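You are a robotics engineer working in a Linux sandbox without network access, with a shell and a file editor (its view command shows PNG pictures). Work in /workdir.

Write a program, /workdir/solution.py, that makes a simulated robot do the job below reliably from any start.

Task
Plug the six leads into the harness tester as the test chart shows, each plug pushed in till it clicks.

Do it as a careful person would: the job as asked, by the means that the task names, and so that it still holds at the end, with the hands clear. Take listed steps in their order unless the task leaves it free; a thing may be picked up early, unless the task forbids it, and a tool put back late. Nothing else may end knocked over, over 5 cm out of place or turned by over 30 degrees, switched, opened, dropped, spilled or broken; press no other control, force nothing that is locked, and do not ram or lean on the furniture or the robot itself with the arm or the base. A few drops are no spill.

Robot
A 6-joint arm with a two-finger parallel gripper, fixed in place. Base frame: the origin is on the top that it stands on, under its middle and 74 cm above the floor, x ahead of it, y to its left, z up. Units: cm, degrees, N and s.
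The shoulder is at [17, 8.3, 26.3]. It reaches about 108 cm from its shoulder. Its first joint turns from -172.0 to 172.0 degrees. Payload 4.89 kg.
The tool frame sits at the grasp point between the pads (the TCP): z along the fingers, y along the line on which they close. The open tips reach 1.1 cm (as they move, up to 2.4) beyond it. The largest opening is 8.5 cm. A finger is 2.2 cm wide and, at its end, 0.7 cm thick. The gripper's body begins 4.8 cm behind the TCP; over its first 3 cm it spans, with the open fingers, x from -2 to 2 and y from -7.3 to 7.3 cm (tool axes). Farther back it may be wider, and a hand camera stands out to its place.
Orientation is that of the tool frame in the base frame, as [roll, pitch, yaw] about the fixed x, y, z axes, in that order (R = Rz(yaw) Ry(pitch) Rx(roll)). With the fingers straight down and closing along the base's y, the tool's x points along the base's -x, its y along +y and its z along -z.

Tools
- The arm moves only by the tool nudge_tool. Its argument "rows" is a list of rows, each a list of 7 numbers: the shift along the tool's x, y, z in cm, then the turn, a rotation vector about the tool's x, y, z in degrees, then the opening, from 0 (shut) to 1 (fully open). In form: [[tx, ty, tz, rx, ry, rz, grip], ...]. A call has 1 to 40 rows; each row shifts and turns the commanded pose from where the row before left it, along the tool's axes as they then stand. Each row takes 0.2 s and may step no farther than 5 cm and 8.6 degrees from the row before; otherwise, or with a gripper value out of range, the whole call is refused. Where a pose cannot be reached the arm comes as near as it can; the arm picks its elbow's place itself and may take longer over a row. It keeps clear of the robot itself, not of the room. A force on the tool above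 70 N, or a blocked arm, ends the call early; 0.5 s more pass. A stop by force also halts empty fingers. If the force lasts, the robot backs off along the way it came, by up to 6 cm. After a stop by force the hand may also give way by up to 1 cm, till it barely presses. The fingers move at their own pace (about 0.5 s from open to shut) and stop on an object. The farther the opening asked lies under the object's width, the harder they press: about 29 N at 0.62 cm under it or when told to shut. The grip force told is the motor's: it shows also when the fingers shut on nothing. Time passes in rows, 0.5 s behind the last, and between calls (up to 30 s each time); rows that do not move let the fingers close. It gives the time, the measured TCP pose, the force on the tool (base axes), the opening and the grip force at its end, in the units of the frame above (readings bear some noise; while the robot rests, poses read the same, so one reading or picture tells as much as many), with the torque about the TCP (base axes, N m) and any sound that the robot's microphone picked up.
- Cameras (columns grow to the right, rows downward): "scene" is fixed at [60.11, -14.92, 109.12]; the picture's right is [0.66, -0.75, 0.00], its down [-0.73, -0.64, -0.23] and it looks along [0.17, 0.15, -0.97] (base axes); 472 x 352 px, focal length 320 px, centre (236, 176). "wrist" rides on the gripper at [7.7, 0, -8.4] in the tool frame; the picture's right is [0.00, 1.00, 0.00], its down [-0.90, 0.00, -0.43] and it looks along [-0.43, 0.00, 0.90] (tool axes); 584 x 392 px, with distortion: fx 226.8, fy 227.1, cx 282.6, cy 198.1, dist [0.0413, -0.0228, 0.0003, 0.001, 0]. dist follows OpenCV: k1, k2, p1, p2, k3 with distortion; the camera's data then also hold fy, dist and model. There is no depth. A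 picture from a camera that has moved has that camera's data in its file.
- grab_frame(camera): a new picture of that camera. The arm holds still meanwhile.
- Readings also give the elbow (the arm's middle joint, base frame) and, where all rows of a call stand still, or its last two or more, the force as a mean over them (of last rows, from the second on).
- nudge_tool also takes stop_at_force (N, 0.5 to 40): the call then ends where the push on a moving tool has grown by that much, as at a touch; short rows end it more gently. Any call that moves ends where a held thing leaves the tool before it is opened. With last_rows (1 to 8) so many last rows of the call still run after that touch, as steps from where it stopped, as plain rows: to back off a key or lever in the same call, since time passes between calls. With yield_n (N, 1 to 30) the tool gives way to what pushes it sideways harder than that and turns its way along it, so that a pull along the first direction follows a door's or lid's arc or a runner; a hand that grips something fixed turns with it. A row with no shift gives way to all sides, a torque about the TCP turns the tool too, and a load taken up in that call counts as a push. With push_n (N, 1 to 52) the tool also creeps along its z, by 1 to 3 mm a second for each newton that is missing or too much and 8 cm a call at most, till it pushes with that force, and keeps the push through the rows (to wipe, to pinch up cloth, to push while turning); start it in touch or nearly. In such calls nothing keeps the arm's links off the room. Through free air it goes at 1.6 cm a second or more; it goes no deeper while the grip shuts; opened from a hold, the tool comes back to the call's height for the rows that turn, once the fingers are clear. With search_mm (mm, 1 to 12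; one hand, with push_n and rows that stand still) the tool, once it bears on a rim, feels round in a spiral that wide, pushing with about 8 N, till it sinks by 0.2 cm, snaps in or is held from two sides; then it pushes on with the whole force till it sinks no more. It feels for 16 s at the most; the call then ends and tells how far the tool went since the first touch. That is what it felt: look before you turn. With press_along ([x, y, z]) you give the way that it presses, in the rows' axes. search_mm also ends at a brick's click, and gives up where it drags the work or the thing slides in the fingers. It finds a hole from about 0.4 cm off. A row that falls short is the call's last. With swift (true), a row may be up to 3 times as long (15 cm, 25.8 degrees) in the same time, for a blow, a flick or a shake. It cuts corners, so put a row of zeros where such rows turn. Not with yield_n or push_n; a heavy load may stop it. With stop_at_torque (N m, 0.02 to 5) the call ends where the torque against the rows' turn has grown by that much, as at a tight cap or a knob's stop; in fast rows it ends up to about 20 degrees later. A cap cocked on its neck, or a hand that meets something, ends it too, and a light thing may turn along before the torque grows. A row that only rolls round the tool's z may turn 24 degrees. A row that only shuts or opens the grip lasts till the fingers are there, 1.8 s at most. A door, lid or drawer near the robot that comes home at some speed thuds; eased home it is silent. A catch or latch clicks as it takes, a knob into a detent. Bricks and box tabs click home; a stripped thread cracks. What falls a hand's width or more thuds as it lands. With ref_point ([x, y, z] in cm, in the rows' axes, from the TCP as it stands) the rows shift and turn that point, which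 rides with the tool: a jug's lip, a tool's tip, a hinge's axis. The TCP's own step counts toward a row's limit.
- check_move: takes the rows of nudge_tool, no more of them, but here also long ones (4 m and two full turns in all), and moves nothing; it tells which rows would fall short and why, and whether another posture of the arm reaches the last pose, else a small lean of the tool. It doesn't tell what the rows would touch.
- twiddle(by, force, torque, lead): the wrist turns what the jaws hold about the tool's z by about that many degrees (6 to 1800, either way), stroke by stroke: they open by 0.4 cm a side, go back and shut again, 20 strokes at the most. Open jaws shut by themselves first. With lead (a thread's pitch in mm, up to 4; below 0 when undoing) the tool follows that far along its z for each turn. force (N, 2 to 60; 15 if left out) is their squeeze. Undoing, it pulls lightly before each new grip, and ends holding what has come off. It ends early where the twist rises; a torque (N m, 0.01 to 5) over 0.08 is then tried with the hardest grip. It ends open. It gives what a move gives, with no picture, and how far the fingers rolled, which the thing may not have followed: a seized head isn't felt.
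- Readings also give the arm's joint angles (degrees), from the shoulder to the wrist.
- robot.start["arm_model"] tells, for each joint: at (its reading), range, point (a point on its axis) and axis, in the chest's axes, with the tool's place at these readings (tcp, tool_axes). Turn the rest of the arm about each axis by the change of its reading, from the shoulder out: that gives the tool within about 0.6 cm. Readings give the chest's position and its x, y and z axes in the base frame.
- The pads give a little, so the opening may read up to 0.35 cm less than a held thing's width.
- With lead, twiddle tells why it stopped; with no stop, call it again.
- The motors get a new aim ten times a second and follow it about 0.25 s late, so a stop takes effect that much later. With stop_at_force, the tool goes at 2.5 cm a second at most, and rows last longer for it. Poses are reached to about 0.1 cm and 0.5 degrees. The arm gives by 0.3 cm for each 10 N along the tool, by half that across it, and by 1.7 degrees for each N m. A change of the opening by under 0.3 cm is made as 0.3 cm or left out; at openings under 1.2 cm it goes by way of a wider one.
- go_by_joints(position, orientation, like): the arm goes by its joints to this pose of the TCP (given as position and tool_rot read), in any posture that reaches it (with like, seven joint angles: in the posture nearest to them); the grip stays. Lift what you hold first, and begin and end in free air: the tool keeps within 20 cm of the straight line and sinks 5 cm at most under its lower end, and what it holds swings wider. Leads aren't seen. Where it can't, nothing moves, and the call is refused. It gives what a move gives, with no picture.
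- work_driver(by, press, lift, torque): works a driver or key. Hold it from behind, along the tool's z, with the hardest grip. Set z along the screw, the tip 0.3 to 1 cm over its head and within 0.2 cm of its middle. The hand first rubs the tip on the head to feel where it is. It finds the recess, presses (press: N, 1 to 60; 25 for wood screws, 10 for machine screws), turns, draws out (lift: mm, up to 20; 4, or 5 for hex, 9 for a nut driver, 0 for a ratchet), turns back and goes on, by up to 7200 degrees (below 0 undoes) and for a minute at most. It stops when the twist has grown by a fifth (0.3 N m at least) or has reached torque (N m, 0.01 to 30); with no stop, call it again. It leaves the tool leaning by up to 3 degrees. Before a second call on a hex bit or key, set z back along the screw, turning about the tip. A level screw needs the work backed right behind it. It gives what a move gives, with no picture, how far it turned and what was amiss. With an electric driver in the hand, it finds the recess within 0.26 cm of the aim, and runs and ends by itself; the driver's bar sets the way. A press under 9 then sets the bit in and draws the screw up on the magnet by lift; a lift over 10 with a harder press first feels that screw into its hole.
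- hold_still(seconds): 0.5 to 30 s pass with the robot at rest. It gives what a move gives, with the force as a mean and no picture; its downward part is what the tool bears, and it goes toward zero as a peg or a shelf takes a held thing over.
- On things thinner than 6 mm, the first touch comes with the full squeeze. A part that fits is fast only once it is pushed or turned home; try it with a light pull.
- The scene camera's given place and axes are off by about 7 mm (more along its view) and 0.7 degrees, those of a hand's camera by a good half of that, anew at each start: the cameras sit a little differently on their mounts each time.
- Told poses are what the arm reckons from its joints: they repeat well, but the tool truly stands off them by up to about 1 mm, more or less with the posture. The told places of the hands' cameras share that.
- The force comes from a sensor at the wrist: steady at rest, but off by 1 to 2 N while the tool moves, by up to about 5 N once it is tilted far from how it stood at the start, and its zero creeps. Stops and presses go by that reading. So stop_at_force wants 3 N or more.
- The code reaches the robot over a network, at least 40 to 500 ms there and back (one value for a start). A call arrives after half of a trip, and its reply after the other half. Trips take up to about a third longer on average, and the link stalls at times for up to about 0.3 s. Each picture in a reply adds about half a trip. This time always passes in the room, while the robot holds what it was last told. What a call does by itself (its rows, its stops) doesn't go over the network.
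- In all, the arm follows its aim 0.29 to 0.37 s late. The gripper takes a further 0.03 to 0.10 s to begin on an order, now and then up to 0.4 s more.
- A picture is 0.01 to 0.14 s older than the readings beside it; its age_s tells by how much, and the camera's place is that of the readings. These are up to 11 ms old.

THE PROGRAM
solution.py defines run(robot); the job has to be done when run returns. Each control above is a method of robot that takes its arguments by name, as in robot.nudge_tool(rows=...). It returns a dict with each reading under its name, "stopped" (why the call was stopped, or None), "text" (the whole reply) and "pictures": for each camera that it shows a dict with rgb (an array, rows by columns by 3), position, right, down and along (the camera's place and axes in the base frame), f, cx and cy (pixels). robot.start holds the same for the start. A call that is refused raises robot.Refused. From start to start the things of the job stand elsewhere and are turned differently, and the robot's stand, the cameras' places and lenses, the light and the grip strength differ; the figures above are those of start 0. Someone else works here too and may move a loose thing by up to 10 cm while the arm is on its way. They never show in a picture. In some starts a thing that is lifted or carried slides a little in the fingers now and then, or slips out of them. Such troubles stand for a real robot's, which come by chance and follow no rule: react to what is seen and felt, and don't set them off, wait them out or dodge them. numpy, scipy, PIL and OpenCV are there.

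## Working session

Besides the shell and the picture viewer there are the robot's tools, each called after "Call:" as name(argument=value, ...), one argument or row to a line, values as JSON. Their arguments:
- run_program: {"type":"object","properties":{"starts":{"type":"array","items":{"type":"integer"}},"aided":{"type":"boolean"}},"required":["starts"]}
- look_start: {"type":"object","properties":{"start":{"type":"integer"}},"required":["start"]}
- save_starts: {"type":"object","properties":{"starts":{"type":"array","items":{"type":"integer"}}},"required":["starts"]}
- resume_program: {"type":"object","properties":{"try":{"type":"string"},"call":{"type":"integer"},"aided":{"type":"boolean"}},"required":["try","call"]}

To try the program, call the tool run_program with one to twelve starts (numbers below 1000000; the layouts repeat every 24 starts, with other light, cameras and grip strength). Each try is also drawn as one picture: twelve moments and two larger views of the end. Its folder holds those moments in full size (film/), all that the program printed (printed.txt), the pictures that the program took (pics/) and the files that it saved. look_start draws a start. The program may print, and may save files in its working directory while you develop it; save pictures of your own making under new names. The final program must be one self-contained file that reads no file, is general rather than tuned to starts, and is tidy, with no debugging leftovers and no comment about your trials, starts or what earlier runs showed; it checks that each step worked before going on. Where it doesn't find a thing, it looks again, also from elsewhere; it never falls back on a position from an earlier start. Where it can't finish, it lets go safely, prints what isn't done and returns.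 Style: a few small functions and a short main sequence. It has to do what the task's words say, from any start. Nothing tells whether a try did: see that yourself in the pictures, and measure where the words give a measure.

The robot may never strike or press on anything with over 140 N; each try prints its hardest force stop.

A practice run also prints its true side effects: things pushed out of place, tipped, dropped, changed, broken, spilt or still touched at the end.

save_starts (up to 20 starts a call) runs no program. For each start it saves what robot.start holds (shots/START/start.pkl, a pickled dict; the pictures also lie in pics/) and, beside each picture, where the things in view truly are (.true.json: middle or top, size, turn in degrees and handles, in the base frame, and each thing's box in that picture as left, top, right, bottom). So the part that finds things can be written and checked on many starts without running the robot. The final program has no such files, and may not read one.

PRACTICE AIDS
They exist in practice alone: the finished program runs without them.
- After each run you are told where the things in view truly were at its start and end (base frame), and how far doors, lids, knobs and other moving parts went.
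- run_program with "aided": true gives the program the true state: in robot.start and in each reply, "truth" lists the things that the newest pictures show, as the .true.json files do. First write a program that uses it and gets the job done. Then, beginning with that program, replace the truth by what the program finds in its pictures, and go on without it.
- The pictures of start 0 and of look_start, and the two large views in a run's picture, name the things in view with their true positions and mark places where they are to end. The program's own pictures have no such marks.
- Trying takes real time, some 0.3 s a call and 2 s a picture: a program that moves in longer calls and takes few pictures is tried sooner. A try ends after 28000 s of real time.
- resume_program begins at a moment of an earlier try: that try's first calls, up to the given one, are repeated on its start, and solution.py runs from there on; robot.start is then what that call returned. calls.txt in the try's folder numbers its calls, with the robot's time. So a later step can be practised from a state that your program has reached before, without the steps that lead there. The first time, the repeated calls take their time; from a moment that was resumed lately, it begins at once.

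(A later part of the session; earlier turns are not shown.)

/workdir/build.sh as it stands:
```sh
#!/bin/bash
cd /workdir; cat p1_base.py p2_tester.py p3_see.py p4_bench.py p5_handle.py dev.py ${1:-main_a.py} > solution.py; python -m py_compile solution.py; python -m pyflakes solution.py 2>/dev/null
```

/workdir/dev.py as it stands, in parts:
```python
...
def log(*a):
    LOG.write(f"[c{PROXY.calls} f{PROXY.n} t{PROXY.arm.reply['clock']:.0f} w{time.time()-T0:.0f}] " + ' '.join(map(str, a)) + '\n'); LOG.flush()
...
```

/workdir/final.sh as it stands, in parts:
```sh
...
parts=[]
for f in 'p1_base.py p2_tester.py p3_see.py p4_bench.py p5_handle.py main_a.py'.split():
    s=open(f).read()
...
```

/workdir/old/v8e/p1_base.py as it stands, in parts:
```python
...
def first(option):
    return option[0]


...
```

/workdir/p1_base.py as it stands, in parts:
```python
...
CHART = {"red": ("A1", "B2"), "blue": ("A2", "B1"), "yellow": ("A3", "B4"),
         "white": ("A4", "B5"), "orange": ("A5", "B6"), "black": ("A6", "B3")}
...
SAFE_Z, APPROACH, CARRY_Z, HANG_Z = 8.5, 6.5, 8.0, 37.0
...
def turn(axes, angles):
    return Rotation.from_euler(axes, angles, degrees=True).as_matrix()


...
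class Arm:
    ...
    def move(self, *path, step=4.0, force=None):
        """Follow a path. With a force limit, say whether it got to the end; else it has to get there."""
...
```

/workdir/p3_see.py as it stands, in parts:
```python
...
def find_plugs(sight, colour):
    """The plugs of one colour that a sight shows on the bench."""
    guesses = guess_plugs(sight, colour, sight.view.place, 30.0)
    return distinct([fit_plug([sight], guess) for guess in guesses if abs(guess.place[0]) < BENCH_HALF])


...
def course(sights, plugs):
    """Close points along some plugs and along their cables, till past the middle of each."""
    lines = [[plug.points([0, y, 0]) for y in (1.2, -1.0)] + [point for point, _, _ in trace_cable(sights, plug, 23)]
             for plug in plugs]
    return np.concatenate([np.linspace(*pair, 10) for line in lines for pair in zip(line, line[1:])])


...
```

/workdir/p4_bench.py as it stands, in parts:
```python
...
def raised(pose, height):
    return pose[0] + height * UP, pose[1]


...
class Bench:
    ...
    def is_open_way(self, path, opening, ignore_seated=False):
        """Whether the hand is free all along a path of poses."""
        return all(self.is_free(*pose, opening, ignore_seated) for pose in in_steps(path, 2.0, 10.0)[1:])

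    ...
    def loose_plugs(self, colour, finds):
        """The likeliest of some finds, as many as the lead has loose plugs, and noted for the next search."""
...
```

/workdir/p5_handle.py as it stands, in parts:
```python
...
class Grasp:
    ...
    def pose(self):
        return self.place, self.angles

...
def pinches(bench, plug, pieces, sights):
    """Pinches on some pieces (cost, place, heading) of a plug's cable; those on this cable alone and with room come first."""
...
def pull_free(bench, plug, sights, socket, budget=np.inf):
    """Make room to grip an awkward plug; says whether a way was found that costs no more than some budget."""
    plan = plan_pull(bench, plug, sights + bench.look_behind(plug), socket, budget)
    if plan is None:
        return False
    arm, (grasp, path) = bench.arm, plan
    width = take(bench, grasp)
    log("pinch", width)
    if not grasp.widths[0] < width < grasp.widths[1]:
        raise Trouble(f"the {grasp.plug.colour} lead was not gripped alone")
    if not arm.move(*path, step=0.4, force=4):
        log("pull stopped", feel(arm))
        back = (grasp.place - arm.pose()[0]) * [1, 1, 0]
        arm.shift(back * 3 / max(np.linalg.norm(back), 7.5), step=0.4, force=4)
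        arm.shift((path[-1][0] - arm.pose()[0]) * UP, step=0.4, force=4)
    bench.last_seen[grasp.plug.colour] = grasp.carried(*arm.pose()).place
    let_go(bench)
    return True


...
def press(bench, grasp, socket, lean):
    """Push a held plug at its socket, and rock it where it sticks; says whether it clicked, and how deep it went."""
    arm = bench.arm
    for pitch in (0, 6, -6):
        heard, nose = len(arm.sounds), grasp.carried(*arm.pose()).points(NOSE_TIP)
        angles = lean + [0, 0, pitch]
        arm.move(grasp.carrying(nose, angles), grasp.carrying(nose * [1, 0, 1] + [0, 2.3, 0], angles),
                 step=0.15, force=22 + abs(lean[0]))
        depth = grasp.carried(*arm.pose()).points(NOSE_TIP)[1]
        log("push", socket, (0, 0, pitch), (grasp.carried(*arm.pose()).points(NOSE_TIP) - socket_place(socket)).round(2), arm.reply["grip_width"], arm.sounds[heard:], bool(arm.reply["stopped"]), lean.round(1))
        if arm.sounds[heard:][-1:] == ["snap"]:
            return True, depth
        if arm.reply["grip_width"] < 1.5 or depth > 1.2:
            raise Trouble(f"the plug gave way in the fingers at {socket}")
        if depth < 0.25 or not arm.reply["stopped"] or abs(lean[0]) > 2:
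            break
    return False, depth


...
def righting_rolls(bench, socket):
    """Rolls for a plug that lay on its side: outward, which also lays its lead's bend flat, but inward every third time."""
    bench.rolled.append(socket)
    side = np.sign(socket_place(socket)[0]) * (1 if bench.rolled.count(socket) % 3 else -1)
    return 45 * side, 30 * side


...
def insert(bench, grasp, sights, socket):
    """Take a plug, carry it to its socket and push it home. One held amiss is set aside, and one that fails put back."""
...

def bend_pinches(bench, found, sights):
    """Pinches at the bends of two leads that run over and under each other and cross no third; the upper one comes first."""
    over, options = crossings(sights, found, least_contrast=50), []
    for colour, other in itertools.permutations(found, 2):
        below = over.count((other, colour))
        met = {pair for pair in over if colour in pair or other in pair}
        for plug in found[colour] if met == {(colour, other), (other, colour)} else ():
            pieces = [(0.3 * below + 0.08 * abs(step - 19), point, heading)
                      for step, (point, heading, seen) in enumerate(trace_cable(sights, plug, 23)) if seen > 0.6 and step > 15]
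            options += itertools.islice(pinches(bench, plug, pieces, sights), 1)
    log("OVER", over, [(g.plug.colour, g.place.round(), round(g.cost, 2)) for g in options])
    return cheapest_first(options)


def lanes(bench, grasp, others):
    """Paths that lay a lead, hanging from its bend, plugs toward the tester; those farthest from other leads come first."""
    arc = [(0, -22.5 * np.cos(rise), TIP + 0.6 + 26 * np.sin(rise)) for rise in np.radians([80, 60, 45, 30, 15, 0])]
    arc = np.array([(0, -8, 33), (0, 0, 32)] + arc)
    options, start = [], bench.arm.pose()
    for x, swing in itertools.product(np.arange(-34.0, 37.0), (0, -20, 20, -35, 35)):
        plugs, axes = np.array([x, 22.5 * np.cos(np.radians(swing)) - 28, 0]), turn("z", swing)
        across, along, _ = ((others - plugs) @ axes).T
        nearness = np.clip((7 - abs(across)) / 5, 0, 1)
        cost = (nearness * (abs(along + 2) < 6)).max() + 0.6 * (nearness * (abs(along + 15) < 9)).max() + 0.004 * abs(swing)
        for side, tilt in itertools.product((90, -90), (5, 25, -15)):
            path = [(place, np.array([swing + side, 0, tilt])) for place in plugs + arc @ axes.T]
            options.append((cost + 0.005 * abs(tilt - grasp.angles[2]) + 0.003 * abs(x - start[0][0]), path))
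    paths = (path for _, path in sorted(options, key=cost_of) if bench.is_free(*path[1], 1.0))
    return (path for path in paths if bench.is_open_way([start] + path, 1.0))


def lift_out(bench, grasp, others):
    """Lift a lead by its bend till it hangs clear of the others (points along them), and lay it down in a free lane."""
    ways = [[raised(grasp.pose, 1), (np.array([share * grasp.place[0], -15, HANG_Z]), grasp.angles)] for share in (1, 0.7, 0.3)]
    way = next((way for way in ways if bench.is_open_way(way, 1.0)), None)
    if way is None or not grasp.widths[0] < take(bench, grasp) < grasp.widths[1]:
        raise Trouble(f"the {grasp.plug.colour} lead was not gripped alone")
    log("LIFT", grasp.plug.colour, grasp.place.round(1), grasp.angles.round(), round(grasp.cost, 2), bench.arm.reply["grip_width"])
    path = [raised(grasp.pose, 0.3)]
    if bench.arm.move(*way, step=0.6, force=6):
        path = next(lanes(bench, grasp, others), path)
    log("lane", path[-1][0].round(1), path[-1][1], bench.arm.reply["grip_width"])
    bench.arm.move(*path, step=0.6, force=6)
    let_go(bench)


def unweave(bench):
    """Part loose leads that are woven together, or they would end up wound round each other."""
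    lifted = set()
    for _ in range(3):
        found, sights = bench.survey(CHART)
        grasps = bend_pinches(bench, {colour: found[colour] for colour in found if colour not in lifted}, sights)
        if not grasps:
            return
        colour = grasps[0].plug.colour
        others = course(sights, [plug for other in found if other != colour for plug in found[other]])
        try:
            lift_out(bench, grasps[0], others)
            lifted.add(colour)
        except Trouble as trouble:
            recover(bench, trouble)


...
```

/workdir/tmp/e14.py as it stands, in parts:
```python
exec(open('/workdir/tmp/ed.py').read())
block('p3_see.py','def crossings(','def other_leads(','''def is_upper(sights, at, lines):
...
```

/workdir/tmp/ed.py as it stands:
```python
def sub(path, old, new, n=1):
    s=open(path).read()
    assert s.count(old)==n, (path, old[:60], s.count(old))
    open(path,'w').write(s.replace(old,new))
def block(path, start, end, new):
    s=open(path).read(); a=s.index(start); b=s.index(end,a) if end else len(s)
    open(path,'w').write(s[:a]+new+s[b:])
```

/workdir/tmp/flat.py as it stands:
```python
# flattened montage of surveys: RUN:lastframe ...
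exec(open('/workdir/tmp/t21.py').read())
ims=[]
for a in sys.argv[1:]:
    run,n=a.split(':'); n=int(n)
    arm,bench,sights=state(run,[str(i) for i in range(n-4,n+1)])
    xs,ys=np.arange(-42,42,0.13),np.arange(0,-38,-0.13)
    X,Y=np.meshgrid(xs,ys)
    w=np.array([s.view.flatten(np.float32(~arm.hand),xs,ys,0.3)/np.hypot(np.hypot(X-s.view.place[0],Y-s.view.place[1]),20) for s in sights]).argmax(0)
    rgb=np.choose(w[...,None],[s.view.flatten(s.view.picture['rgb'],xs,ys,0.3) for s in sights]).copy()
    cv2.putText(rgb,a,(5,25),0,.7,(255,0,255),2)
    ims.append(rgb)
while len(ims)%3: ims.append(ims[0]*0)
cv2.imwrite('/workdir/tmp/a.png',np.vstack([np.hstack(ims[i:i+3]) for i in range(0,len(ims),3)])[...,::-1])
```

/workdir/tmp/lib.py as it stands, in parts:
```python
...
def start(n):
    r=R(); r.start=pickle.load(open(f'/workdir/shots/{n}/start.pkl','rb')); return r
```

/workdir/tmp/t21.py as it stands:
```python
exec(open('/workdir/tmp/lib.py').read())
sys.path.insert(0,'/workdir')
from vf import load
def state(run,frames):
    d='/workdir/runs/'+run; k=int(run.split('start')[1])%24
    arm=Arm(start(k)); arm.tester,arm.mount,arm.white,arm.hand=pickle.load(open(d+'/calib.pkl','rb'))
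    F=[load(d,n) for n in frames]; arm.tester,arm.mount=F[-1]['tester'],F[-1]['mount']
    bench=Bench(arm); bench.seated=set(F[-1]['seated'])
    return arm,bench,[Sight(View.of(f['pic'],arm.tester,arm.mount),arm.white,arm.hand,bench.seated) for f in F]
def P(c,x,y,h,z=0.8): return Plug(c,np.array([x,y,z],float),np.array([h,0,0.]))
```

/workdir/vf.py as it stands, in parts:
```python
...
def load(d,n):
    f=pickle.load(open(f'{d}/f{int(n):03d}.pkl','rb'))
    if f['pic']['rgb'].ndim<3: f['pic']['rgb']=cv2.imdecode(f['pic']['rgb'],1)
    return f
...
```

View /workdir/tmp/a.png

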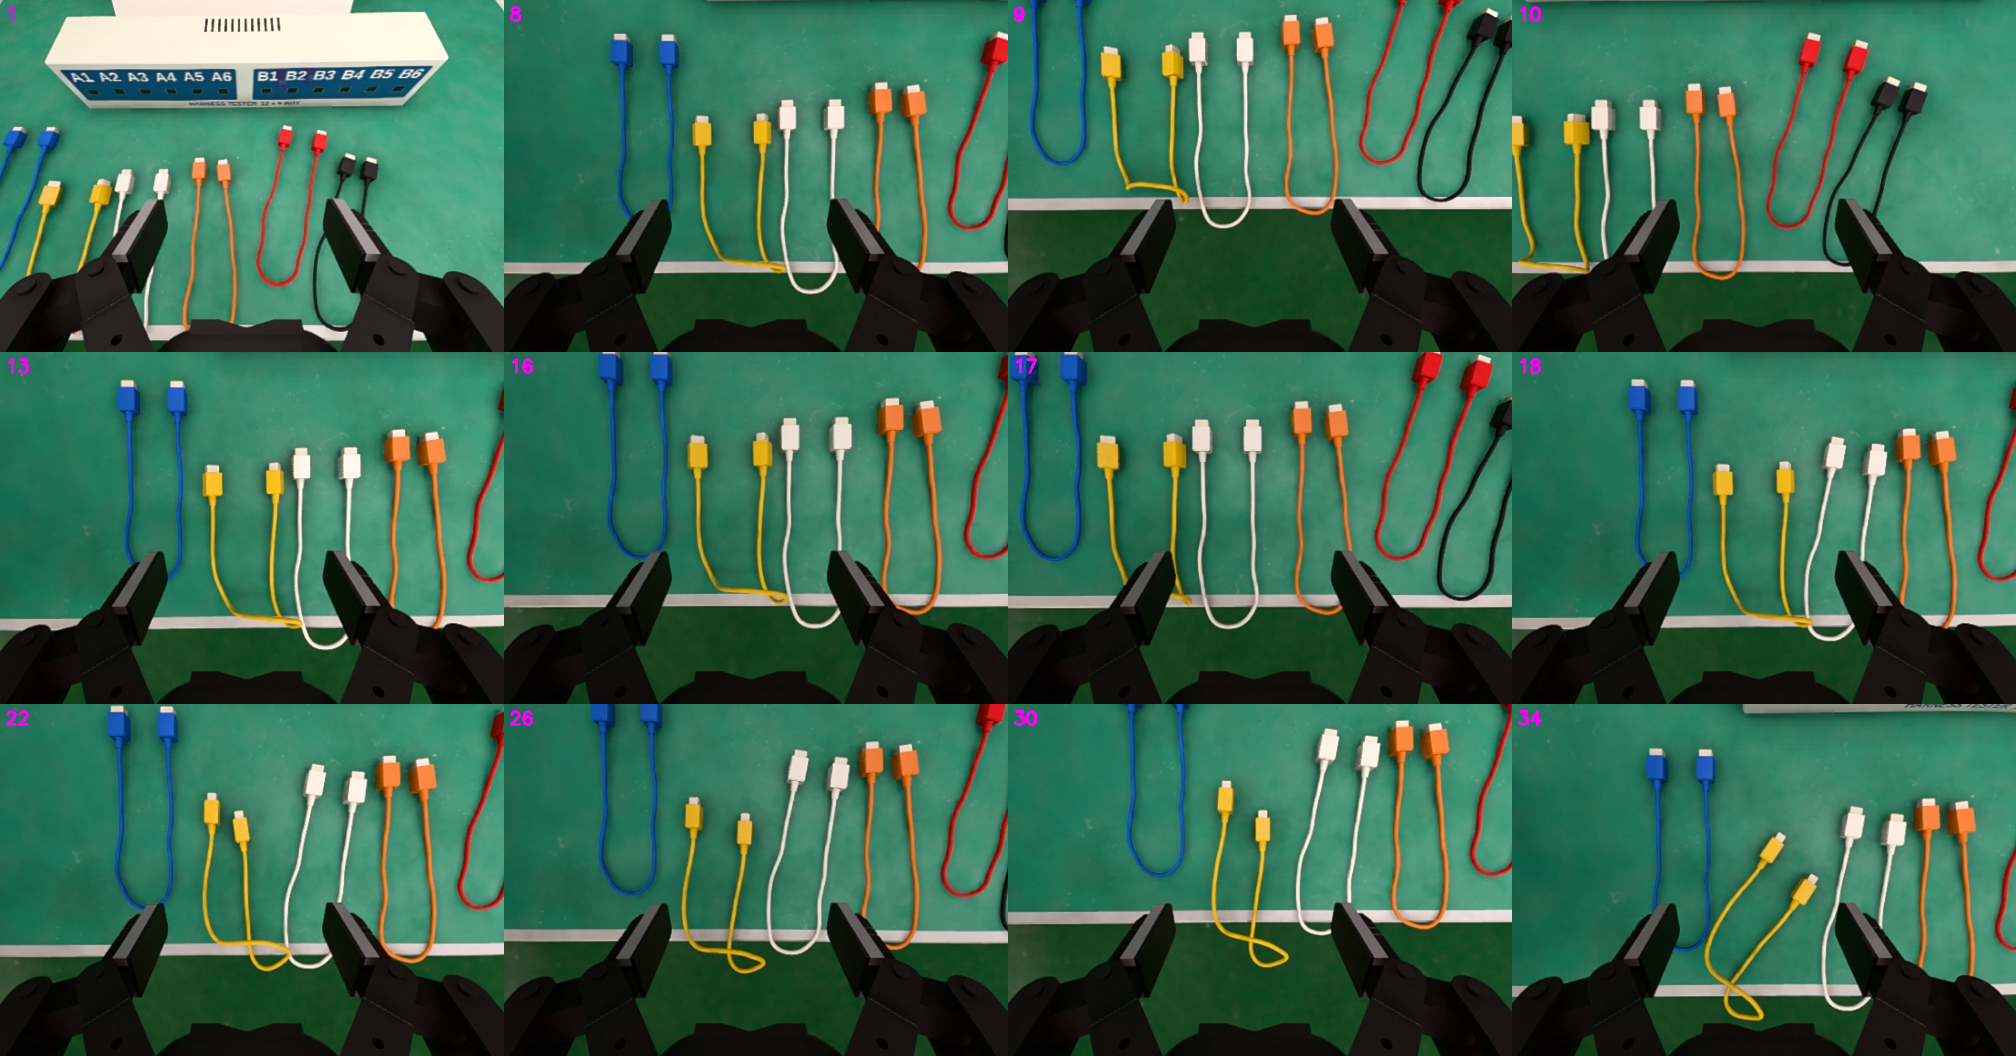

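```bash
cd /workdir && cat > tmp/t34.py <<'E'
import glob,re,pickle,sys
import numpy as np
sys.path.insert(0,'/workdir')
rows=[]
for f in sorted(glob.glob('/workdir/runs/05[2-9]*/log.txt')):
    run=f.split('/')[3]; k=int(run.split('start')[1])%24
    L=open(f).read().split('\n')
    for i,l in enumerate(L):
        m=re.search(r' f(\d+) .*LIFT (\w+) \[(.*?)\] \[(.*?)\] ([\d.]+) ([\d.]+)',l)
        if not m: continue
        lane=next((x for x in L[i:i+4] if 'lane' in x),'')
        q=re.search(r'lane \[(.*?)\] \[(.*?)\]',lane)
        if not q: continue
        c=m[2]; a=np.array(m[4].split(),float); b=np.array(q[2].split(),float); p=np.array(m[3].split(),float); n=int(m[1])
        def plugs(ns):
            best={}
            for j in ns:
                try: F=pickle.load(open(f'/workdir/runs/{run}/f{j:03d}.pkl','rb'))
                except Exception: continue
                t=F['tester']; cs,sn=np.cos(np.radians(t[2])),np.sin(np.radians(t[2])); R=np.array([[cs,sn],[-sn,cs]])
                for x in F['truth'] or []:
                    if x['name']==c+' plug': P=R@(np.array(x['centre'][:2])-t[:2]); best[tuple((P/2).round())]=(P,(x['yaw']-t[2]+180)%360-180,x.get('foot_top_z'))
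            return list(best.values())
        before,after=plugs(range(n-4,n+1)),plugs(range(n+1,n+6))
        if not before: s='?'; off=0
        else:
            mid=np.mean([x[0] for x in before],axis=0); hd=np.radians(np.mean([x[1] for x in before])); cen=mid-14.5*np.array([-np.sin(hd),np.cos(hd)])
            s=np.sign((cen-p[:2])@[np.cos(np.radians(a[0])),np.sin(np.radians(a[0]))]); off=(a[0]-np.degrees(hd))%180-90
        flip=s!='?' and s*b[0]<0
        rows.append((flip,k,f"{run[:3]}_{run[9:]} L{k} {c[:3]} h{a[0]:.0f} off{off:.0f} t{a[2]:.0f}->{b[2]:.0f} {'?' if s=='?' else 'FLIP' if flip else 'same'} | "+' '.join(f"({x[0][0]:.0f},{x[0][1]:.0f} y{x[1]:.0f} top{x[2][1]})" for x in after)))
for *_,r in sorted(rows): print(r)
E
python tmp/t34.py
```

```text
056_480 L0 red h-84 off-21 t45->25 same | (4,-9 y18 top2.5) (7,-12 y69 top1.7)
054_412 L4 red h83 off-42 t5->5 same | (2,-9 y11 top1.7) (-4,-13 y13 top1.6)
054_415 L7 yel h15 off-36 t5->5 same | (-31,-13 y2 top1.6) (-25,-9 y6 top1.6)
056_487 L7 yel h38 off-13 t5->5 same | (-27,-14 y-39 top1.9) (-21,-18 y116 top1.9)
055_392 L8 red h-87 off-1 t25->30 same | (6,-15 y3 top16.6) (11,-15 y3 top14.5) (3,-13 y1 top1.9) (9,-16 y-178 top1.9)
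056_488 L8 red h-87 off-1 t25->25 same | (-0,-16 y-67 top2.0) (12,-17 y162 top2.4)
058_609 L9 bla h112 off35 t5->-15 same | (18,-13 y-92 top1.9)
058_633 L9 bla h-66 off37 t5->5 same | (14,-7 y9 top1.6) (21,-9 y13 top1.6)
055_418 L10 ora h114 off-5 t5->5 same | (4,-15 y24 top14.5) (-8,-6 y-8 top1.6) (-0,-9 y-7 top1.6)
054_419 L11 yel h-43 off82 t45->30 same | (-9,-18 y-81 top2.0) (-4,-15 y174 top2.5)
054_443 L11 yel h-5 off-60 t5->5 same | (10,-35 y-41 top-72.4) (8,-34 y-15 top-72.2)
054_467 L11 yel h7 off-48 t5->5 same | (-15,-16 y32 top1.6) (-4,-10 y8 top1.6)
055_419 L11 yel h7 off-48 t5->5 same | (11,-9 y-72 top20.8) (16,-15 y-83 top14.8) (-9,-11 y13 top2.7) (-3,-6 y9 top1.6)
055_443 L11 yel h-14 off-69 t45->30 same | (18,-9 y-104 top20.0) (-15,-16 y-135 top2.0) (-9,-13 y167 top1.6)
056_515 L11 yel h7 off-48 t5->-15 same | (13,-11 y16 top2.0) (19,-6 y8 top2.0)
056_539 L11 yel h7 off-48 t5->-15 same | (12,-18 y54 top1.8) (19,-11 y29 top1.6)
057_563 L11 yel h7 off-48 t5->-15 same | (15,-15 y5 top1.7) (18,-12 y9 top1.7)
057_587 L11 yel h11 off-43 t5->-15 same | (14,-17 y15 top2.3) (17,-12 y23 top1.7)
058_593 L17 bla h-37 off37 t45->25 same | (21,-8 y17 top1.6)
058_617 L17 bla h32 off-73 t5->-15 same | (10,-19 y-70 top2.5) (24,-14 y153 top1.6)
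058_641 L17 bla h28 off-77 t5->-15 same | (8,-18 y7 top2.2)
058_665 L17 bla h32 off-74 t5->-15 same | (10,-17 y-117 top2.6) (22,-13 y163 top1.6)
058_689 L17 bla h31 off-74 t5->-15 same | (8,-17 y11 top2.0)
059_597 L21 yel h61 off-10 t5->5 same | (13,-24 y28 top2.0) (23,-19 y95 top2.0)
058_598 L22 bla h-110 off-45 t45->25 same | (11,-9 y-15 top1.6) (18,-6 y-10 top1.6)
058_622 L22 bla h-59 off0 t45->25 ? | 
054_410 L2 whi h13 off77 t5->5 FLIP | (-26,-9 y-165 top1.7) (-34,-16 y-159 top1.6)
056_482 L2 whi h13 off77 t5->5 FLIP | (-16,-6 y-166 top1.6) (-24,-12 y-152 top1.8)
057_554 L2 whi h13 off77 t5->5 FLIP | (-27,-7 y-160 top1.7) (-32,-12 y-170 top1.6)
059_578 L2 whi h17 off81 t45->25 FLIP | (-27,-8 y-155 top1.7) (-32,-12 y-159 top1.6)
059_602 L2 whi h13 off77 t5->5 FLIP | (-28,-8 y-154 top1.7) (-32,-12 y-167 top1.6)
055_412 L4 red h-54 off1 t5->5 FLIP | (9,-16 y36 top15.8) (13,-13 y35 top15.3) (10,-8 y-167 top1.6) (1,-7 y177 top1.6)
056_484 L4 red h-10 off45 t5->5 FLIP | (2,-6 y-167 top1.6) (-6,-11 y-160 top1.6)
057_560 L8 red h-83 off3 t25->25 FLIP | (10,-11 y162 top1.6) (5,-7 y156 top1.6)
054_418 L10 ora h11 off72 t5->5 FLIP | (-10,-14 y5 top1.6) (-20,-21 y100 top2.9)
054_442 L10 ora h16 off78 t5->5 FLIP | (-15,-12 y-158 top1.6) (-21,-21 y-144 top2.5)
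056_490 L10 ora h11 off72 t5->5 FLIP | (-12,-6 y-161 top1.7) (-21,-15 y-153 top1.6)
055_443 L11 ora h-69 off17 t25->30 FLIP | (-8,-16 y19 top15.2) (-4,-16 y20 top15.8) (-2,-7 y-172 top1.6) (-7,-7 y-180 top1.6)
056_491 L11 yel h-13 off-68 t45->25 FLIP | (27,-9 y-173 top1.6) (20,-6 y-171 top1.6)
055_399 L15 yel h-84 off16 t25->30 FLIP | (19,-15 y6 top15.2) (23,-15 y6 top15.7) (-2,-7 y-173 top1.6) (-8,-7 y-171 top1.6)
055_423 L15 yel h-71 off11 t5->5 FLIP | (-4,-16 y-161 top16.1) (-7,-20 y4 top2.1) (-0,-19 y4 top1.6)
055_423 L15 yel h-80 off19 t25->30 FLIP | (18,-15 y8 top15.4) (22,-15 y9 top15.9) (-3,-7 y-168 top1.6) (-8,-7 y-177 top1.6)
056_495 L15 yel h-82 off18 t25->25 FLIP | (-5,-12 y163 top1.6) (-7,-10 y143 top1.7)
056_519 L15 yel h-86 off14 t25->25 FLIP | (-6,-12 y166 top1.6) (-7,-9 y143 top1.7)
056_543 L15 yel h-84 off16 t25->25 FLIP | (-6,-12 y163 top1.6) (-7,-9 y145 top1.6)
057_567 L15 yel h-86 off14 t25->25 FLIP | (3,-8 y-174 top1.6) (1,-6 y174 top1.7)
057_591 L15 yel h-82 off18 t25->25 FLIP | (2,-7 y-173 top1.6) (-2,-6 y178 top1.6)
057_615 L15 yel h-82 off17 t25->25 FLIP | (2,-7 y-173 top1.6) (-2,-7 y179 top1.6)
057_639 L15 yel h-85 off14 t25->25 FLIP | (2,-7 y-174 top1.6) (-1,-7 y176 top1.6)
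```

```bash
cd /workdir && grep -h "push.*snap" runs/05[0-9]*/log.txt | sed 's/.*\] \([0-9.]*\) \[.snap.*/\1/' | sort -n | uniq -c | head -8 | tr '\n' ';'; echo; grep -h "\] push " runs/05[0-9]*/log.txt | grep -v snap | sed 's/.*\] \([0-9.]*\) \[\] .*/\1/' | sort -n | uniq -c | head -12 | tr '\n' ';'
python - <<'E'
exec(open('/workdir/tmp/ed.py').read())
sub('p5_handle.py','''def lanes(bench, grasp, others):
    """Paths that lay a lead, hanging from its bend, plugs toward the tester; those farthest from other leads come first."""
''','''def flipping_side(grasp, own):
    """The hand's heading that has the hollow of a pinched bend face the front; so laid down, a lead falls flat."""
    offsets = (own - grasp.place) * [1, 1, 0]
    hollow = offsets[np.linalg.norm(offsets, axis=1) < 9].sum(0)
    return -90 if hollow @ turn("z", grasp.angles[0])[:, 0] > 0 else 90


def lanes(bench, grasp, own, others):
    """Paths that lay a lead, hanging from its bend, plugs toward the tester; those farthest from other leads come first."""
''')
sub('p5_handle.py','''    options, start = [], bench.arm.pose()
    for x, swing in''','''    options, start, best_side = [], bench.arm.pose(), flipping_side(grasp, own)
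    for x, swing in''')
sub('p5_handle.py','''            options.append((cost + 0.005 * abs(tilt - grasp.angles[2]) + 0.003 * abs(x - start[0][0]), path))''','''            effort = 0.005 * abs(tilt - grasp.angles[2]) + 0.003 * abs(x - start[0][0])
            options.append((cost + effort + 0.8 * (side != best_side), path))''')
sub('p5_handle.py','''def lift_out(bench, grasp, others):
    """Lift a lead by its bend till it hangs clear of the others (points along them), and lay it down in a free lane."""''','''def lift_out(bench, grasp, own, others):
    """Lift a lead by its bend till it hangs clear, and lay it in a free lane; own and others are points along the leads."""''')
sub('p5_handle.py','next(lanes(bench, grasp, others), path)','next(lanes(bench, grasp, own, others), path)')
sub('p5_handle.py','lift_out(bench, grasps[0], others)','lift_out(bench, grasps[0], course(sights, found[colour]), others)')
sub('p5_handle.py','''    """Rolls for a plug that lay on its side: outward, which also lays its lead's bend flat, but inward every third time."""''','''    """Rolls for a plug that lay on its side: first outward, which also lays its lead's bend flat, and the next time inward."""''')
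sub('p5_handle.py','bench.rolled.count(socket) % 3 else','bench.rolled.count(socket) % 2 else')
sub('p5_handle.py','''        if arm.reply["grip_width"] < 1.5 or depth > 1.2:''','''        if arm.reply["grip_width"] < 1.7 or depth > 1.2:''')
E
cat > tmp/t35.py <<'E'
exec(open('/workdir/tmp/t21.py').read())
import re
from multiprocessing import Pool
def job(run):
    L=[l for l in open(f'/workdir/runs/{run}/log.txt') if 'OVER' in l]; n=int(L[0].split()[1][1:])
    arm,bench,sights=state(run,[str(i) for i in range(n-4,n+1)])
    found={c:bench.loose_plugs(c,sum((find_plugs(s,c) for s in sights),[]))[0] for c in CHART}
    G=bend_pinches(bench,found,sights)
    if not G: return run+' no lift'
    g=G[0]; c=g.plug.colour; own=course(sights,found[c]); others=course(sights,[p for o in found if o!=c for p in found[o]])
    ways = [[raised(g.pose, 1), (np.array([share * g.place[0], -15, HANG_Z]), g.angles)] for share in (1, 0.7, 0.3)]
    way = next((way for way in ways if bench.is_open_way(way, 1.0)), None)
    arm.pose=lambda: way[-1]
    path=next(lanes(bench,g,own,others),None)
    o=(own-g.place)*[1,1,0]; h=o[np.linalg.norm(o,axis=1)<9].mean(0)@turn('z',g.angles[0])[:,0]
    return f"{run} L{int(run[9:])%24} {c} {g.place.round()} {g.angles.round()} hollow {h:.1f} side {flipping_side(g,own)} lane {path[-1][0].round()} {path[-1][1]}"
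with Pool(2) as p:
    for r in p.imap(job,sys.argv[1:]): print(r,flush=True)
E
python tmp/t35.py 056_start480 059_start578 059_start602 057_start556 056_start484 056_start487 054_start415 056_start488 057_start560 056_start490 055_start418 057_start563 057_start587 056_start491 057_start567 059_start597
```

```text
     20 1.86;    166 1.87;    135 1.88;    162 1.89;     26 1.9;     52 1.91;    192 1.92;     58 1.93;
      1 0.0;     11 1.73;      7 1.86;     46 1.87;     46 1.88;     90 1.89;     31 1.9;     71 1.91;    128 1.92;     29 1.93;      6 1.94;     20 1.95;056_start480 L0 red [ 14. -23.   3.] [-84.   0.  45.] hollow -3.0 side 90 lane [  4. -28.   3.] [90  0  5]
059_start578 L2 white [ -5. -32.   3.] [17.  0.  5.] hollow -2.3 side 90 lane [-24. -28.   3.] [90  0  5]
059_start602 L2 white [ -5. -32.   3.] [13.  0.  5.] hollow -2.6 side 90 lane [-24. -28.   3.] [90  0  5]multiprocessing.pool.RemoteTraceback: 
"""
Traceback (most recent call last):
  File "/workdir/tmp/t35.py", line 14, in job
    path=next(lanes(bench,g,own,others),None)
              ~~~~~^^^^^^^^^^^^^^^^^^^^
  File "<string>", line 1617, in lanes
  File "/workdir/tmp/t35.py", line 13, in <lambda>
    arm.pose=lambda: way[-1]
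                     ~~~^^^^
TypeError: 'NoneType' object is not subscriptable
"""

The above exception was the direct cause of the following exception:

Traceback (most recent call last):
  File "/workdir/tmp/t35.py", line 18, in <module>
    for r in p.imap(job,sys.argv[1:]): print(r,flush=True)
             ~~~~~~^^^^^^^^^^^^^^^^^^
TypeError: 'NoneType' object is not subscriptable
```

```bash
cd /workdir && python - <<'E'
exec(open('/workdir/tmp/ed.py').read())
sub('p5_handle.py','''def bend_pinches(bench, found, sights):''','''def way_up(bench, grasp):
    """The path that lifts a pinched lead till it hangs clear of the bench, or None."""
    ways = [[raised(grasp.pose, 1), (np.array([share * grasp.place[0], -15, HANG_Z]), grasp.angles)] for share in (1, 0.7, 0.3)]
    return next((way for way in ways if bench.is_open_way(way, 1.0)), None)


def bend_pinches(bench, found, sights):''')
sub('p5_handle.py','''            options += itertools.islice(pinches(bench, plug, pieces, sights), 1)''','''            options += itertools.islice((grasp for grasp in pinches(bench, plug, pieces, sights) if way_up(bench, grasp)), 1)''')
sub('p5_handle.py','''    ways = [[raised(grasp.pose, 1), (np.array([share * grasp.place[0], -15, HANG_Z]), grasp.angles)] for share in (1, 0.7, 0.3)]
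    way = next((way for way in ways if bench.is_open_way(way, 1.0)), None)
    if way is None or not grasp.widths[0]''','''    if not grasp.widths[0]''')
sub('p5_handle.py','if bench.arm.move(*way, step=0.6, force=6):','if bench.arm.move(*way_up(bench, grasp), step=0.6, force=6):')
E
grep -h "OVER\|TROUBLE\|LIFT" runs/057_start556/log.txt | head -8 | cut -c1-60; python tmp/t35.py 057_start556 056_start484 056_start487 054_start415 056_start488 057_start560 056_start490 055_start418 057_start563 057_start587 056_start491 057_start567 059_start597
```

```text
[c31 f12 t48 w69] OVER [('black', 'red'), ('black', 'red')] 
057_start556 L4 black [  6. -24.   3.] [-63.   0.  25.] hollow -2.3 side 90 lane [ -2. -28.   3.] [90  0 25]
056_start484 L4 red [ 18. -29.   3.] [-10.   0.   5.] hollow -2.9 side 90 lane [ -1. -28.   3.] [90  0  5]
056_start487 L7 yellow [ 17. -29.   3.] [38.  0.  5.] hollow 3.0 side -90 lane [-16. -28.   3.] [-70   0   5]
054_start415 L7 yellow [ 17. -28.   3.] [15.  0.  5.] hollow 3.1 side -90 lane [-16. -28.   3.] [-70   0   5]
056_start488 L8 red [  9. -28.   3.] [-87.   0.  25.] hollow -3.0 side 90 lane [ -2. -28.   3.] [70  0 25]
057_start560 L8 red [ 10. -28.   3.] [-83.   0.  25.] hollow -3.0 side 90 lane [ -2. -28.   3.] [70  0 25]
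056_start490 L10 orange [  6. -29.   3.] [11.  0.  5.] hollow -2.8 side 90 lane [-10. -28.   3.] [90  0  5]
055_start418 L10 orange [  5. -32.   3.] [114.   0.   5.] hollow 3.2 side -90 lane [ -4. -28.   3.] [-70   0   5]
057_start563 L11 yellow [ 17. -31.   3.] [7. 0. 5.] hollow 3.8 side -90 lane [ 30. -28.   3.] [-70   0  25]
057_start587 L11 yellow [ 17. -31.   3.] [11.  0.  5.] hollow 4.0 side -90 lane [ 30. -28.   3.] [-70   0  25]
056_start491 L11 yellow [ 17. -32.   3.] [-13.   0.  45.] hollow 2.3 side -90 lane [ 30. -28.   3.] [-70   0  25]
057_start567 L15 yellow [ 28. -27.   3.] [-86.   0.  25.] hollow -3.0 side 90 lane [  0. -28.   3.] [90  0 25]
059_start597 no lift
```

```bash
cd /workdir && cat main_x.py && ./build.sh main_x.py
```

```text
def run(robot):
    arm = Arm(robot); calibrate(arm); bench = Bench(arm)
    unweave(bench)
```

Call:
run_program(
  starts=[768,772,775,799,776,779,803,778],
  aided=true,
)

```text
start 768: the program ran to its end; ended at 39 s after 31 calls; force stops 0; side effects: none; picture: runs/062_start768/film.png
truly, at the start (base frame, cm): red lead middle [87.7, 4.2, 0.3]; red plug middle [79.6, 13.5, 0.8], turned 27.0 degrees; red plug middle [84.5, 16.2, 0.8], turned 28.0 degrees; blue lead middle [45.6, -8.7, 0.3]; blue plug middle [44.7, 3.7, 0.8], turned -9.0 degrees; blue plug middle [50.3, 2.8, 0.8], turned -9.0 degrees; yellow lead middle [100.0, -0.8, 0.3]; yellow plug middle [102.4, 11.4, 0.8], turned -24.0 degrees; yellow plug middle [107.5, 9.1, 0.8], turned -24.0 degrees; white lead middle [62.9, -6.7, 0.3]; white plug middle [57.2, 4.3, 0.8], turned 14.0 degrees; white plug middle [62.7, 5.7, 0.8], turned 14.0 degrees; orange lead middle [68.0, 1.7, 0.3]; orange plug middle [67.0, 14.6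, 0.8], turned -28.0 degrees; orange plug middle [72.0, 11.9, 0.8], turned -28.0 degrees; black lead middle [90.7, -3.2, 0.4]
truly, at the end (base frame, cm): red lead middle [87.7, 4.2, 0.3]; red plug middle [79.6, 13.5, 0.8], turned 27.0 degrees; red plug middle [84.5, 16.2, 0.8], turned 28.0 degrees; blue lead middle [45.6, -8.7, 0.3]; blue plug middle [44.7, 3.7, 0.8], turned -9.0 degrees; blue plug middle [50.3, 2.8, 0.8], turned -9.0 degrees; yellow lead middle [100.0, -0.8, 0.3]; yellow plug middle [102.4, 11.4, 0.8], turned -24.0 degrees; yellow plug middle [107.5, 9.1, 0.8], turned -24.0 degrees; white lead middle [62.9, -6.7, 0.3]; white plug middle [57.2, 4.3, 0.8], turned 14.0 degrees; white plug middle [62.7, 5.7, 0.8], turned 14.0 degrees; orange lead middle [68.0, 1.7, 0.3]; orange plug middle [67.0, 14.6, 0.8], turned -28.0 degrees; orange plug middle [72.0, 11.9, 0.8], turned -28.0 degrees; black lead middle [90.7, -3.2, 0.4]

start 772: the program ran to its end; ended at 114 s after 52 calls; force stops 0; side effects: none; picture: runs/062_start772/film.png
truly, at the start (base frame, cm): red lead middle [87.5, -4.0, 0.3]; red plug middle [78.3, 4.4, 0.8], turned 35.0 degrees; red plug middle [82.9, 7.5, 0.8], turned 35.0 degrees; blue lead middle [38.5, 4.5, 0.3]; blue plug middle [42.3, 16.3, 0.8], turned -31.0 degrees; blue plug middle [47.1, 13.4, 0.8], turned -31.0 degrees; yellow lead middle [103.6, 5.0, 0.3]; yellow plug middle [105.0, 17.3, 0.8], turned -19.0 degrees; yellow plug middle [110.3, 15.4, 0.8], turned -19.0 degrees; white lead middle [52.9, -7.2, 0.3]; white plug middle [56.6, 4.6, 0.8], turned -30.0 degrees; white plug middle [61.4, 1.8, 0.8], turned -30.0 degrees; orange lead middle [64.5, 0.9, 0.3]; orange plug middle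 [59.7, 12.4, 0.8], turned -28.0 degrees; orange plug middle [64.7, 9.8, 0.8], turned -28.0 degrees; black lead middle [85.0, 3.7, 0.9]
truly, at the end (base frame, cm): red lead middle [87.4, -4.0, 0.3]; red plug middle [78.3, 4.3, 0.8], turned 35.0 degrees; red plug middle [82.8, 7.5, 0.8], turned 33.0 degrees; blue lead middle [38.5, 4.5, 0.3]; blue plug middle [42.3, 16.3, 0.8], turned -31.0 degrees; blue plug middle [47.1, 13.4, 0.8], turned -31.0 degrees; yellow lead middle [103.6, 4.9, 0.3]; white lead middle [52.9, -7.2, 0.3]; white plug middle [56.6, 4.6, 0.8], turned -30.0 degrees; white plug middle [61.4, 1.8, 0.8], turned -30.0 degrees; orange lead middle [64.5, 0.9, 0.3]; orange plug middle [59.7, 12.4, 0.8], turned -28.0 degrees; orange plug middle [64.7, 9.8, 0.8], turned -28.0 degrees; black lead middle [98.9, -10.5, 2.6]; black plug middle [97.8, 0.6, 1.1], turned -158.0 degrees; black plug middle [90.7, -4.5, 1.1], turned -152.0 degrees

start 775: the program ran to its end; ended at 121 s after 53 calls; force stops 0; side effects: none; picture: runs/062_start775/film.png
truly, at the start (base frame, cm): red lead middle [82.0, 0.5, 0.3]; red plug middle [82.6, 12.7, 0.8], turned -15.0 degrees; red plug middle [88.0, 11.7, 0.8], turned -17.0 degrees; blue lead middle [40.7, 0.7, 0.3]; blue plug middle [38.1, 12.8, 0.8], turned -1.0 degrees; blue plug middle [43.7, 12.7, 0.8], turned -1.0 degrees; yellow lead middle [99.2, -3.8, 0.5]; yellow plug middle [104.4, 7.5, 0.8], turned -38.0 degrees; yellow plug middle [108.8, 4.2, 0.8], turned -40.0 degrees; white lead middle [60.7, -7.1, 0.3]; white plug middle [57.9, 4.9, 0.8], turned 0.0 degrees; white plug middle [63.5, 4.9, 0.8], turned 0.0 degrees; orange lead middle [71.4, -5.4, 0.3]; orange plug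 middle [68.9, 6.8, 0.8], turned 2.0 degrees; orange plug middle [72.8, 6.5, 0.8], turned 7.0 degrees; black lead middle [103.5, -2.5, 0.4]
truly, at the end (base frame, cm): red lead middle [81.9, 0.5, 0.3]; red plug middle [82.6, 12.7, 0.8], turned -15.0 degrees; red plug middle [87.8, 11.7, 0.8], turned -20.0 degrees; blue lead middle [40.7, 0.7, 0.3]; blue plug middle [38.1, 12.8, 0.8], turned -1.0 degrees; blue plug middle [43.7, 12.7, 0.8], turned -1.0 degrees; yellow lead middle [57.2, -0.1, 0.7]; yellow plug middle [58.0, 12.0, 0.8], turned -165.0 degrees; yellow plug middle [51.4, 11.4, 0.8], turned -167.0 degrees; white lead middle [60.7, -7.1, 0.3]; white plug middle [57.9, 5.0, 0.8], turned 0.0 degrees; white plug middle [63.5, 4.9, 0.8], turned 0.0 degrees; orange lead middle [71.4, -5.4, 0.3]; orange plug middle [68.9, 6.8, 0.8], turned 2.0 degrees; orange plug middle [72.8, 6.5, 0.8], turned 7.0 degrees; black lead middle [90.5, -4.6, 0.3]

start 799: the program ran to its end; ended at 127 s after 53 calls; force stops 0; side effects: none; picture: runs/062_start799/film.png
truly, at the start (base frame, cm): red lead middle [82.0, 0.5, 0.3]; red plug middle [82.6, 12.6, 0.8], turned -15.0 degrees; red plug middle [88.0, 11.7, 0.8], turned -17.0 degrees; blue lead middle [40.7, 0.7, 0.3]; blue plug middle [38.1, 12.8, 0.8], turned -1.0 degrees; blue plug middle [43.7, 12.7, 0.8], turned -1.0 degrees; yellow lead middle [99.2, -3.8, 0.5]; yellow plug middle [104.4, 7.4, 0.8], turned -38.0 degrees; yellow plug middle [108.8, 4.2, 0.8], turned -40.0 degrees; white lead middle [60.7, -7.1, 0.3]; white plug middle [57.9, 4.9, 0.8], turned 0.0 degrees; white plug middle [63.5, 4.9, 0.8], turned 0.0 degrees; orange lead middle [71.4, -5.4, 0.3]; orange plug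 middle [68.9, 6.8, 0.8], turned 2.0 degrees; orange plug middle [72.8, 6.5, 0.8], turned 7.0 degrees; black lead middle [103.5, -2.5, 0.4]
truly, at the end (base frame, cm): red lead middle [81.9, 0.5, 0.3]; red plug middle [82.6, 12.6, 0.8], turned -15.0 degrees; red plug middle [87.7, 11.7, 0.8], turned -20.0 degrees; blue lead middle [40.7, 0.7, 0.3]; yellow lead middle [57.2, -0.3, 0.7]; white lead middle [60.7, -7.1, 0.3]; white plug middle [63.5, 4.9, 0.8], turned 0.0 degrees; orange lead middle [71.4, -5.4, 0.3]; orange plug middle [72.8, 6.5, 0.8], turned 7.0 degrees; black lead middle [91.2, -3.8, 2.1]; black plug middle [90.2, 8.3, 1.0], turned -85.0 degrees; black plug middle [96.4, 7.1, 1.0], turned 31.0 degrees

start 776: the program ran to its end; ended at 143 s after 53 calls; force stops 0; side effects: none; picture: runs/062_start776/film.png
truly, at the start (base frame, cm): red lead middle [51.9, -3.5, 0.4]; red plug middle [46.1, -14.5, 0.8], turned 139.0 degrees; red plug middle [41.9, -10.9, 0.8], turned 139.0 degrees; blue lead middle [73.6, -41.4, 0.3]; blue plug middle [70.5, -53.4, 0.8], turned 152.0 degrees; yellow lead middle [41.3, 20.7, 0.3]; yellow plug middle [36.9, 9.1, 0.8], turned 146.0 degrees; yellow plug middle [32.2, 12.2, 0.8], turned 146.0 degrees; white lead middle [74.4, -12.7, 0.4]; white plug middle [71.9, -24.8, 0.8], turned 155.0 degrees; white plug middle [66.8, -22.5, 0.9], turned 157.0 degrees; orange lead middle [62.7, -18.9, 0.3]; orange plug middle [52.6, -26.2, 0.8], turned 113.0 degrees; orange plug middle [50.4, -21.0, 0.8], turned 113.0 degrees; black lead middle [51.4, 1.1, 0.4]; black plug middle [39.5, -3.8, 0.8], turned 103.0 degrees
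truly, at the end (base frame, cm): red lead middle [57.9, -7.5, 0.5]; red plug middle [46.8, -9.6, 0.8], turned -56.0 degrees; red plug middle [46.5, -13.5, 0.8], turned -75.0 degrees; blue lead middle [73.6, -41.4, 0.3]; yellow lead middle [41.3, 20.7, 0.3]; yellow plug middle [36.9, 9.1, 0.8], turned 146.0 degrees; yellow plug middle [32.2, 12.2, 0.8], turned 146.0 degrees; white lead middle [74.4, -12.7, 0.4]; white plug middle [66.8, -22.5, 0.9], turned 157.0 degrees; orange lead middle [62.7, -18.9, 0.3]; orange plug middle [52.6, -26.2, 0.8], turned 113.0 degrees; orange plug middle [50.4, -21.0, 0.8], turned 113.0 degrees; black lead middle [53.3, 0.8, 0.3]; black plug middle [44.2, -6.9, 0.8], turned 109.0 degrees; black plug middle [39.7, 0.7, 0.8], turned 97.0 degrees

start 779: the program ran to its end; ended at 136 s after 52 calls; force stops 0; side effects: none; picture: runs/062_start779/film.png
truly, at the start (base frame, cm): red lead middle [82.1, 2.3, 0.3]; red plug middle [86.5, 13.8, 0.8], turned -8.0 degrees; blue lead middle [40.4, 0.8, 0.3]; blue plug middle [39.3, 13.2, 0.8], turned -8.0 degrees; blue plug middle [44.8, 12.4, 0.8], turned -8.0 degrees; yellow lead middle [99.4, -7.0, 0.5]; white lead middle [56.0, -1.6, 0.3]; white plug middle [52.6, 10.3, 0.8], turned 3.0 degrees; white plug middle [58.2, 10.6, 0.8], turned 3.0 degrees; orange lead middle [69.2, 0.4, 0.3]; orange plug middle [65.6, 12.3, 0.8], turned 4.0 degrees; orange plug middle [71.2, 12.6, 0.8], turned 4.0 degrees; black lead middle [98.4, -7.6, 0.5]; black plug middle [90.4, 2.2, 0.8], turned 27.0 degrees; black plug middle [95.7, 4.3, 0.9], turned 28.0 degrees; test chart middle [72.8, 44.4, 18.5], turned -1.0 degrees
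truly, at the end (base frame, cm): red lead middle [82.0, 2.3, 0.3]; red plug middle [81.0, 14.6, 0.8], turned -8.0 degrees; red plug middle [86.5, 13.9, 0.8], turned -10.0 degrees; blue lead middle [40.4, 0.8, 0.3]; blue plug middle [39.3, 13.2, 0.8], turned -8.0 degrees; blue plug middle [44.8, 12.4, 0.8], turned -8.0 degrees; yellow lead middle [105.8, -0.5, 0.8]; yellow plug middle [112.8, 8.9, 0.8], turned 175.0 degrees; yellow plug middle [101.3, 13.3, 0.8], turned -171.0 degrees; white lead middle [56.0, -1.6, 0.3]; white plug middle [52.6, 10.3, 0.8], turned 3.0 degrees; white plug middle [58.2, 10.6, 0.8], turned 3.0 degrees; orange lead middle [69.2, 0.4, 0.3]; orange plug middle [65.6, 12.3, 0.8], turned 4.0 degrees; orange plug middle [71.2, 12.6, 0.8], turned 4.0 degrees; black lead middle [96.8, -1.6, 0.4]

start 803: the program ran to its end; ended at 112 s after 52 calls; force stops 0; side effects: none; picture: runs/062_start803/film.png
truly, at the start (base frame, cm): red lead middle [82.1, 2.3, 0.3]; red plug middle [81.0, 14.6, 0.8], turned -8.0 degrees; red plug middle [86.5, 13.9, 0.8], turned -8.0 degrees; blue lead middle [40.4, 0.8, 0.3]; blue plug middle [39.3, 13.2, 0.8], turned -8.0 degrees; blue plug middle [44.8, 12.4, 0.8], turned -8.0 degrees; yellow lead middle [99.4, -7.0, 0.5]; yellow plug middle [103.2, 4.4, 0.8], turned -38.0 degrees; yellow plug middle [109.0, 1.6, 0.8], turned -33.0 degrees; white lead middle [56.0, -1.6, 0.3]; white plug middle [52.6, 10.3, 0.8], turned 3.0 degrees; white plug middle [58.2, 10.6, 0.8], turned 3.0 degrees; orange lead middle [69.2, 0.4, 0.3]; orange plug middle [65.6, 12.3, 0.8], turned 4.0 degrees; orange plug middle [71.2, 12.6, 0.8], turned 4.0 degrees; black lead middle [98.4, -7.6,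 0.5]
truly, at the end (base frame, cm): red lead middle [81.8, 2.4, 0.3]; red plug middle [81.0, 14.6, 0.8], turned -8.0 degrees; red plug middle [86.4, 13.9, 0.8], turned -13.0 degrees; blue lead middle [40.4, 0.8, 0.3]; blue plug middle [39.3, 13.2, 0.8], turned -8.0 degrees; blue plug middle [44.8, 12.4, 0.8], turned -8.0 degrees; yellow lead middle [106.6, -0.4, 0.6]; yellow plug middle [114.7, 8.6, 0.9], turned 157.0 degrees; yellow plug middle [106.0, 13.3, 0.8], turned 175.0 degrees; white lead middle [56.0, -1.6, 0.3]; white plug middle [52.6, 10.3, 0.8], turned 3.0 degrees; white plug middle [58.2, 10.6, 0.8], turned 3.0 degrees; orange lead middle [69.2, 0.4, 0.3]; orange plug middle [65.6, 12.3, 0.8], turned 4.0 degrees; orange plug middle [71.2, 12.6, 0.8], turned 4.0 degrees; black lead middle [96.5, -1.1, 0.4]

start 778: the program ran to its end; ended at 120 s after 52 calls; force stops 0; side effects: none; picture: runs/062_start778/film.png
truly, at the start (base frame, cm): red lead middle [74.7, 4.6, 0.4]; red plug middle [77.8, 16.6, 0.8], turned -26.0 degrees; red plug middle [82.7, 14.1, 0.8], turned -28.0 degrees; blue lead middle [44.6, 2.7, 0.3]; blue plug middle [42.6, 15.0, 0.8], turned -4.0 degrees; blue plug middle [48.2, 14.6, 0.8], turned -4.0 degrees; yellow lead middle [102.3, -2.5, 0.3]; yellow plug middle [104.0, 9.8, 0.8], turned -21.0 degrees; yellow plug middle [109.2, 7.8, 0.8], turned -21.0 degrees; white lead middle [58.7, -4.3, 0.3]; white plug middle [53.3, 6.8, 0.8], turned 13.0 degrees; white plug middle [58.7, 8.1, 0.8], turned 13.0 degrees; orange lead middle [76.6, -4.4, 0.4]; orange plug middle [70.1, 6.5, 0.8], turned 21.0 degrees; orange plug middle [72.8, 6.5, 1.2], turned 36.0 degrees; black lead middle [92.1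, -2.8, 0.3]
truly, at the end (base frame, cm): red lead middle [78.0, 4.5, 2.0]; red plug middle [76.1, 16.6, 1.0], turned -99.0 degrees; red plug middle [82.2, 15.7, 1.0], turned 67.0 degrees; blue lead middle [44.6, 2.7, 0.3]; blue plug middle [42.6, 15.0, 0.8], turned -4.0 degrees; blue plug middle [48.2, 14.6, 0.8], turned -4.0 degrees; yellow lead middle [102.3, -2.5, 0.3]; yellow plug middle [104.0, 9.8, 0.8], turned -21.0 degrees; yellow plug middle [109.2, 7.8, 0.8], turned -21.0 degrees; white lead middle [58.7, -4.3, 0.3]; white plug middle [53.1, 6.9, 0.8], turned 13.0 degrees; white plug middle [58.7, 8.1, 0.8], turned 13.0 degrees; orange lead middle [64.2, -0.7, 0.6]; orange plug middle [62.3, 13.4, 0.8], turned -163.0 degrees; orange plug middle [55.3, 6.4, 0.8], turned -163.0 degrees; black lead middle [92.1, -2.8, 0.3]
```

```bash
cd /workdir; A=""; for s in 772 775 799 776 779 803 778; do grep -h "LIFT\|lane\|TROUBLE" runs/062_start$s/log.txt | cut -c1-100 | tr '\n' ' '; echo; n=$(ls runs/062_start$s/f*.pkl | tail -1 | sed 's/.*f0*\([0-9]*\).pkl/\1/'); A="$A 062_start$s:$n"; done; python tmp/flat.py 062_start772:12 $A 062_start778:12
```

```text
[c35 f12 t58 w69] LIFT black [  5.7 -23.3   2.5] [78.  0.  5.] 0.49 0.36 [c37 f12 t74 w80] lane [ 21.7 -28.    3. ] [-70   0   5] 0.36 
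[c35 f12 t54 w64] LIFT yellow [ 17.2 -29.4   2.5] [39.  0.  5.] 0.64 0.36 [c37 f12 t71 w81] lane [-16.3 -28.    3. ] [-70   0   5] 0.36 
[c35 f12 t58 w68] LIFT yellow [ 17.2 -29.4   2.5] [39.  0.  5.] 0.65 0.35 [c37 f12 t75 w85] lane [-16.3 -28.    3. ] [-70   0   5] 0.35 
[c36 f12 t76 w83] LIFT red [ 10.  -27.8   2.5] [-91.   0.   5.] 0.65 0.32 [c38 f12 t94 w97] lane [ -1.7 -28.    3. ] [70  0  5] 0.32 
[c35 f12 t70 w66] LIFT yellow [ 17.4 -31.5   2.5] [10.  0.  5.] 0.94 0.36 [c37 f12 t88 w81] lane [ 29.7 -28.    3. ] [-70   0  25] 0.36 
[c35 f12 t53 w66] LIFT yellow [ 17.4 -31.4   2.5] [7. 0. 5.] 0.98 0.33 [c37 f12 t70 w83] lane [ 29.7 -28.    3. ] [-70   0  25] 0.33 
[c35 f12 t59 w77] LIFT orange [  5.7 -29.6   2.5] [8. 0. 5.] 0.62 0.36 [c37 f12 t76 w92] lane [-10. -28.   3.] [90  0  5] 0.32 
```

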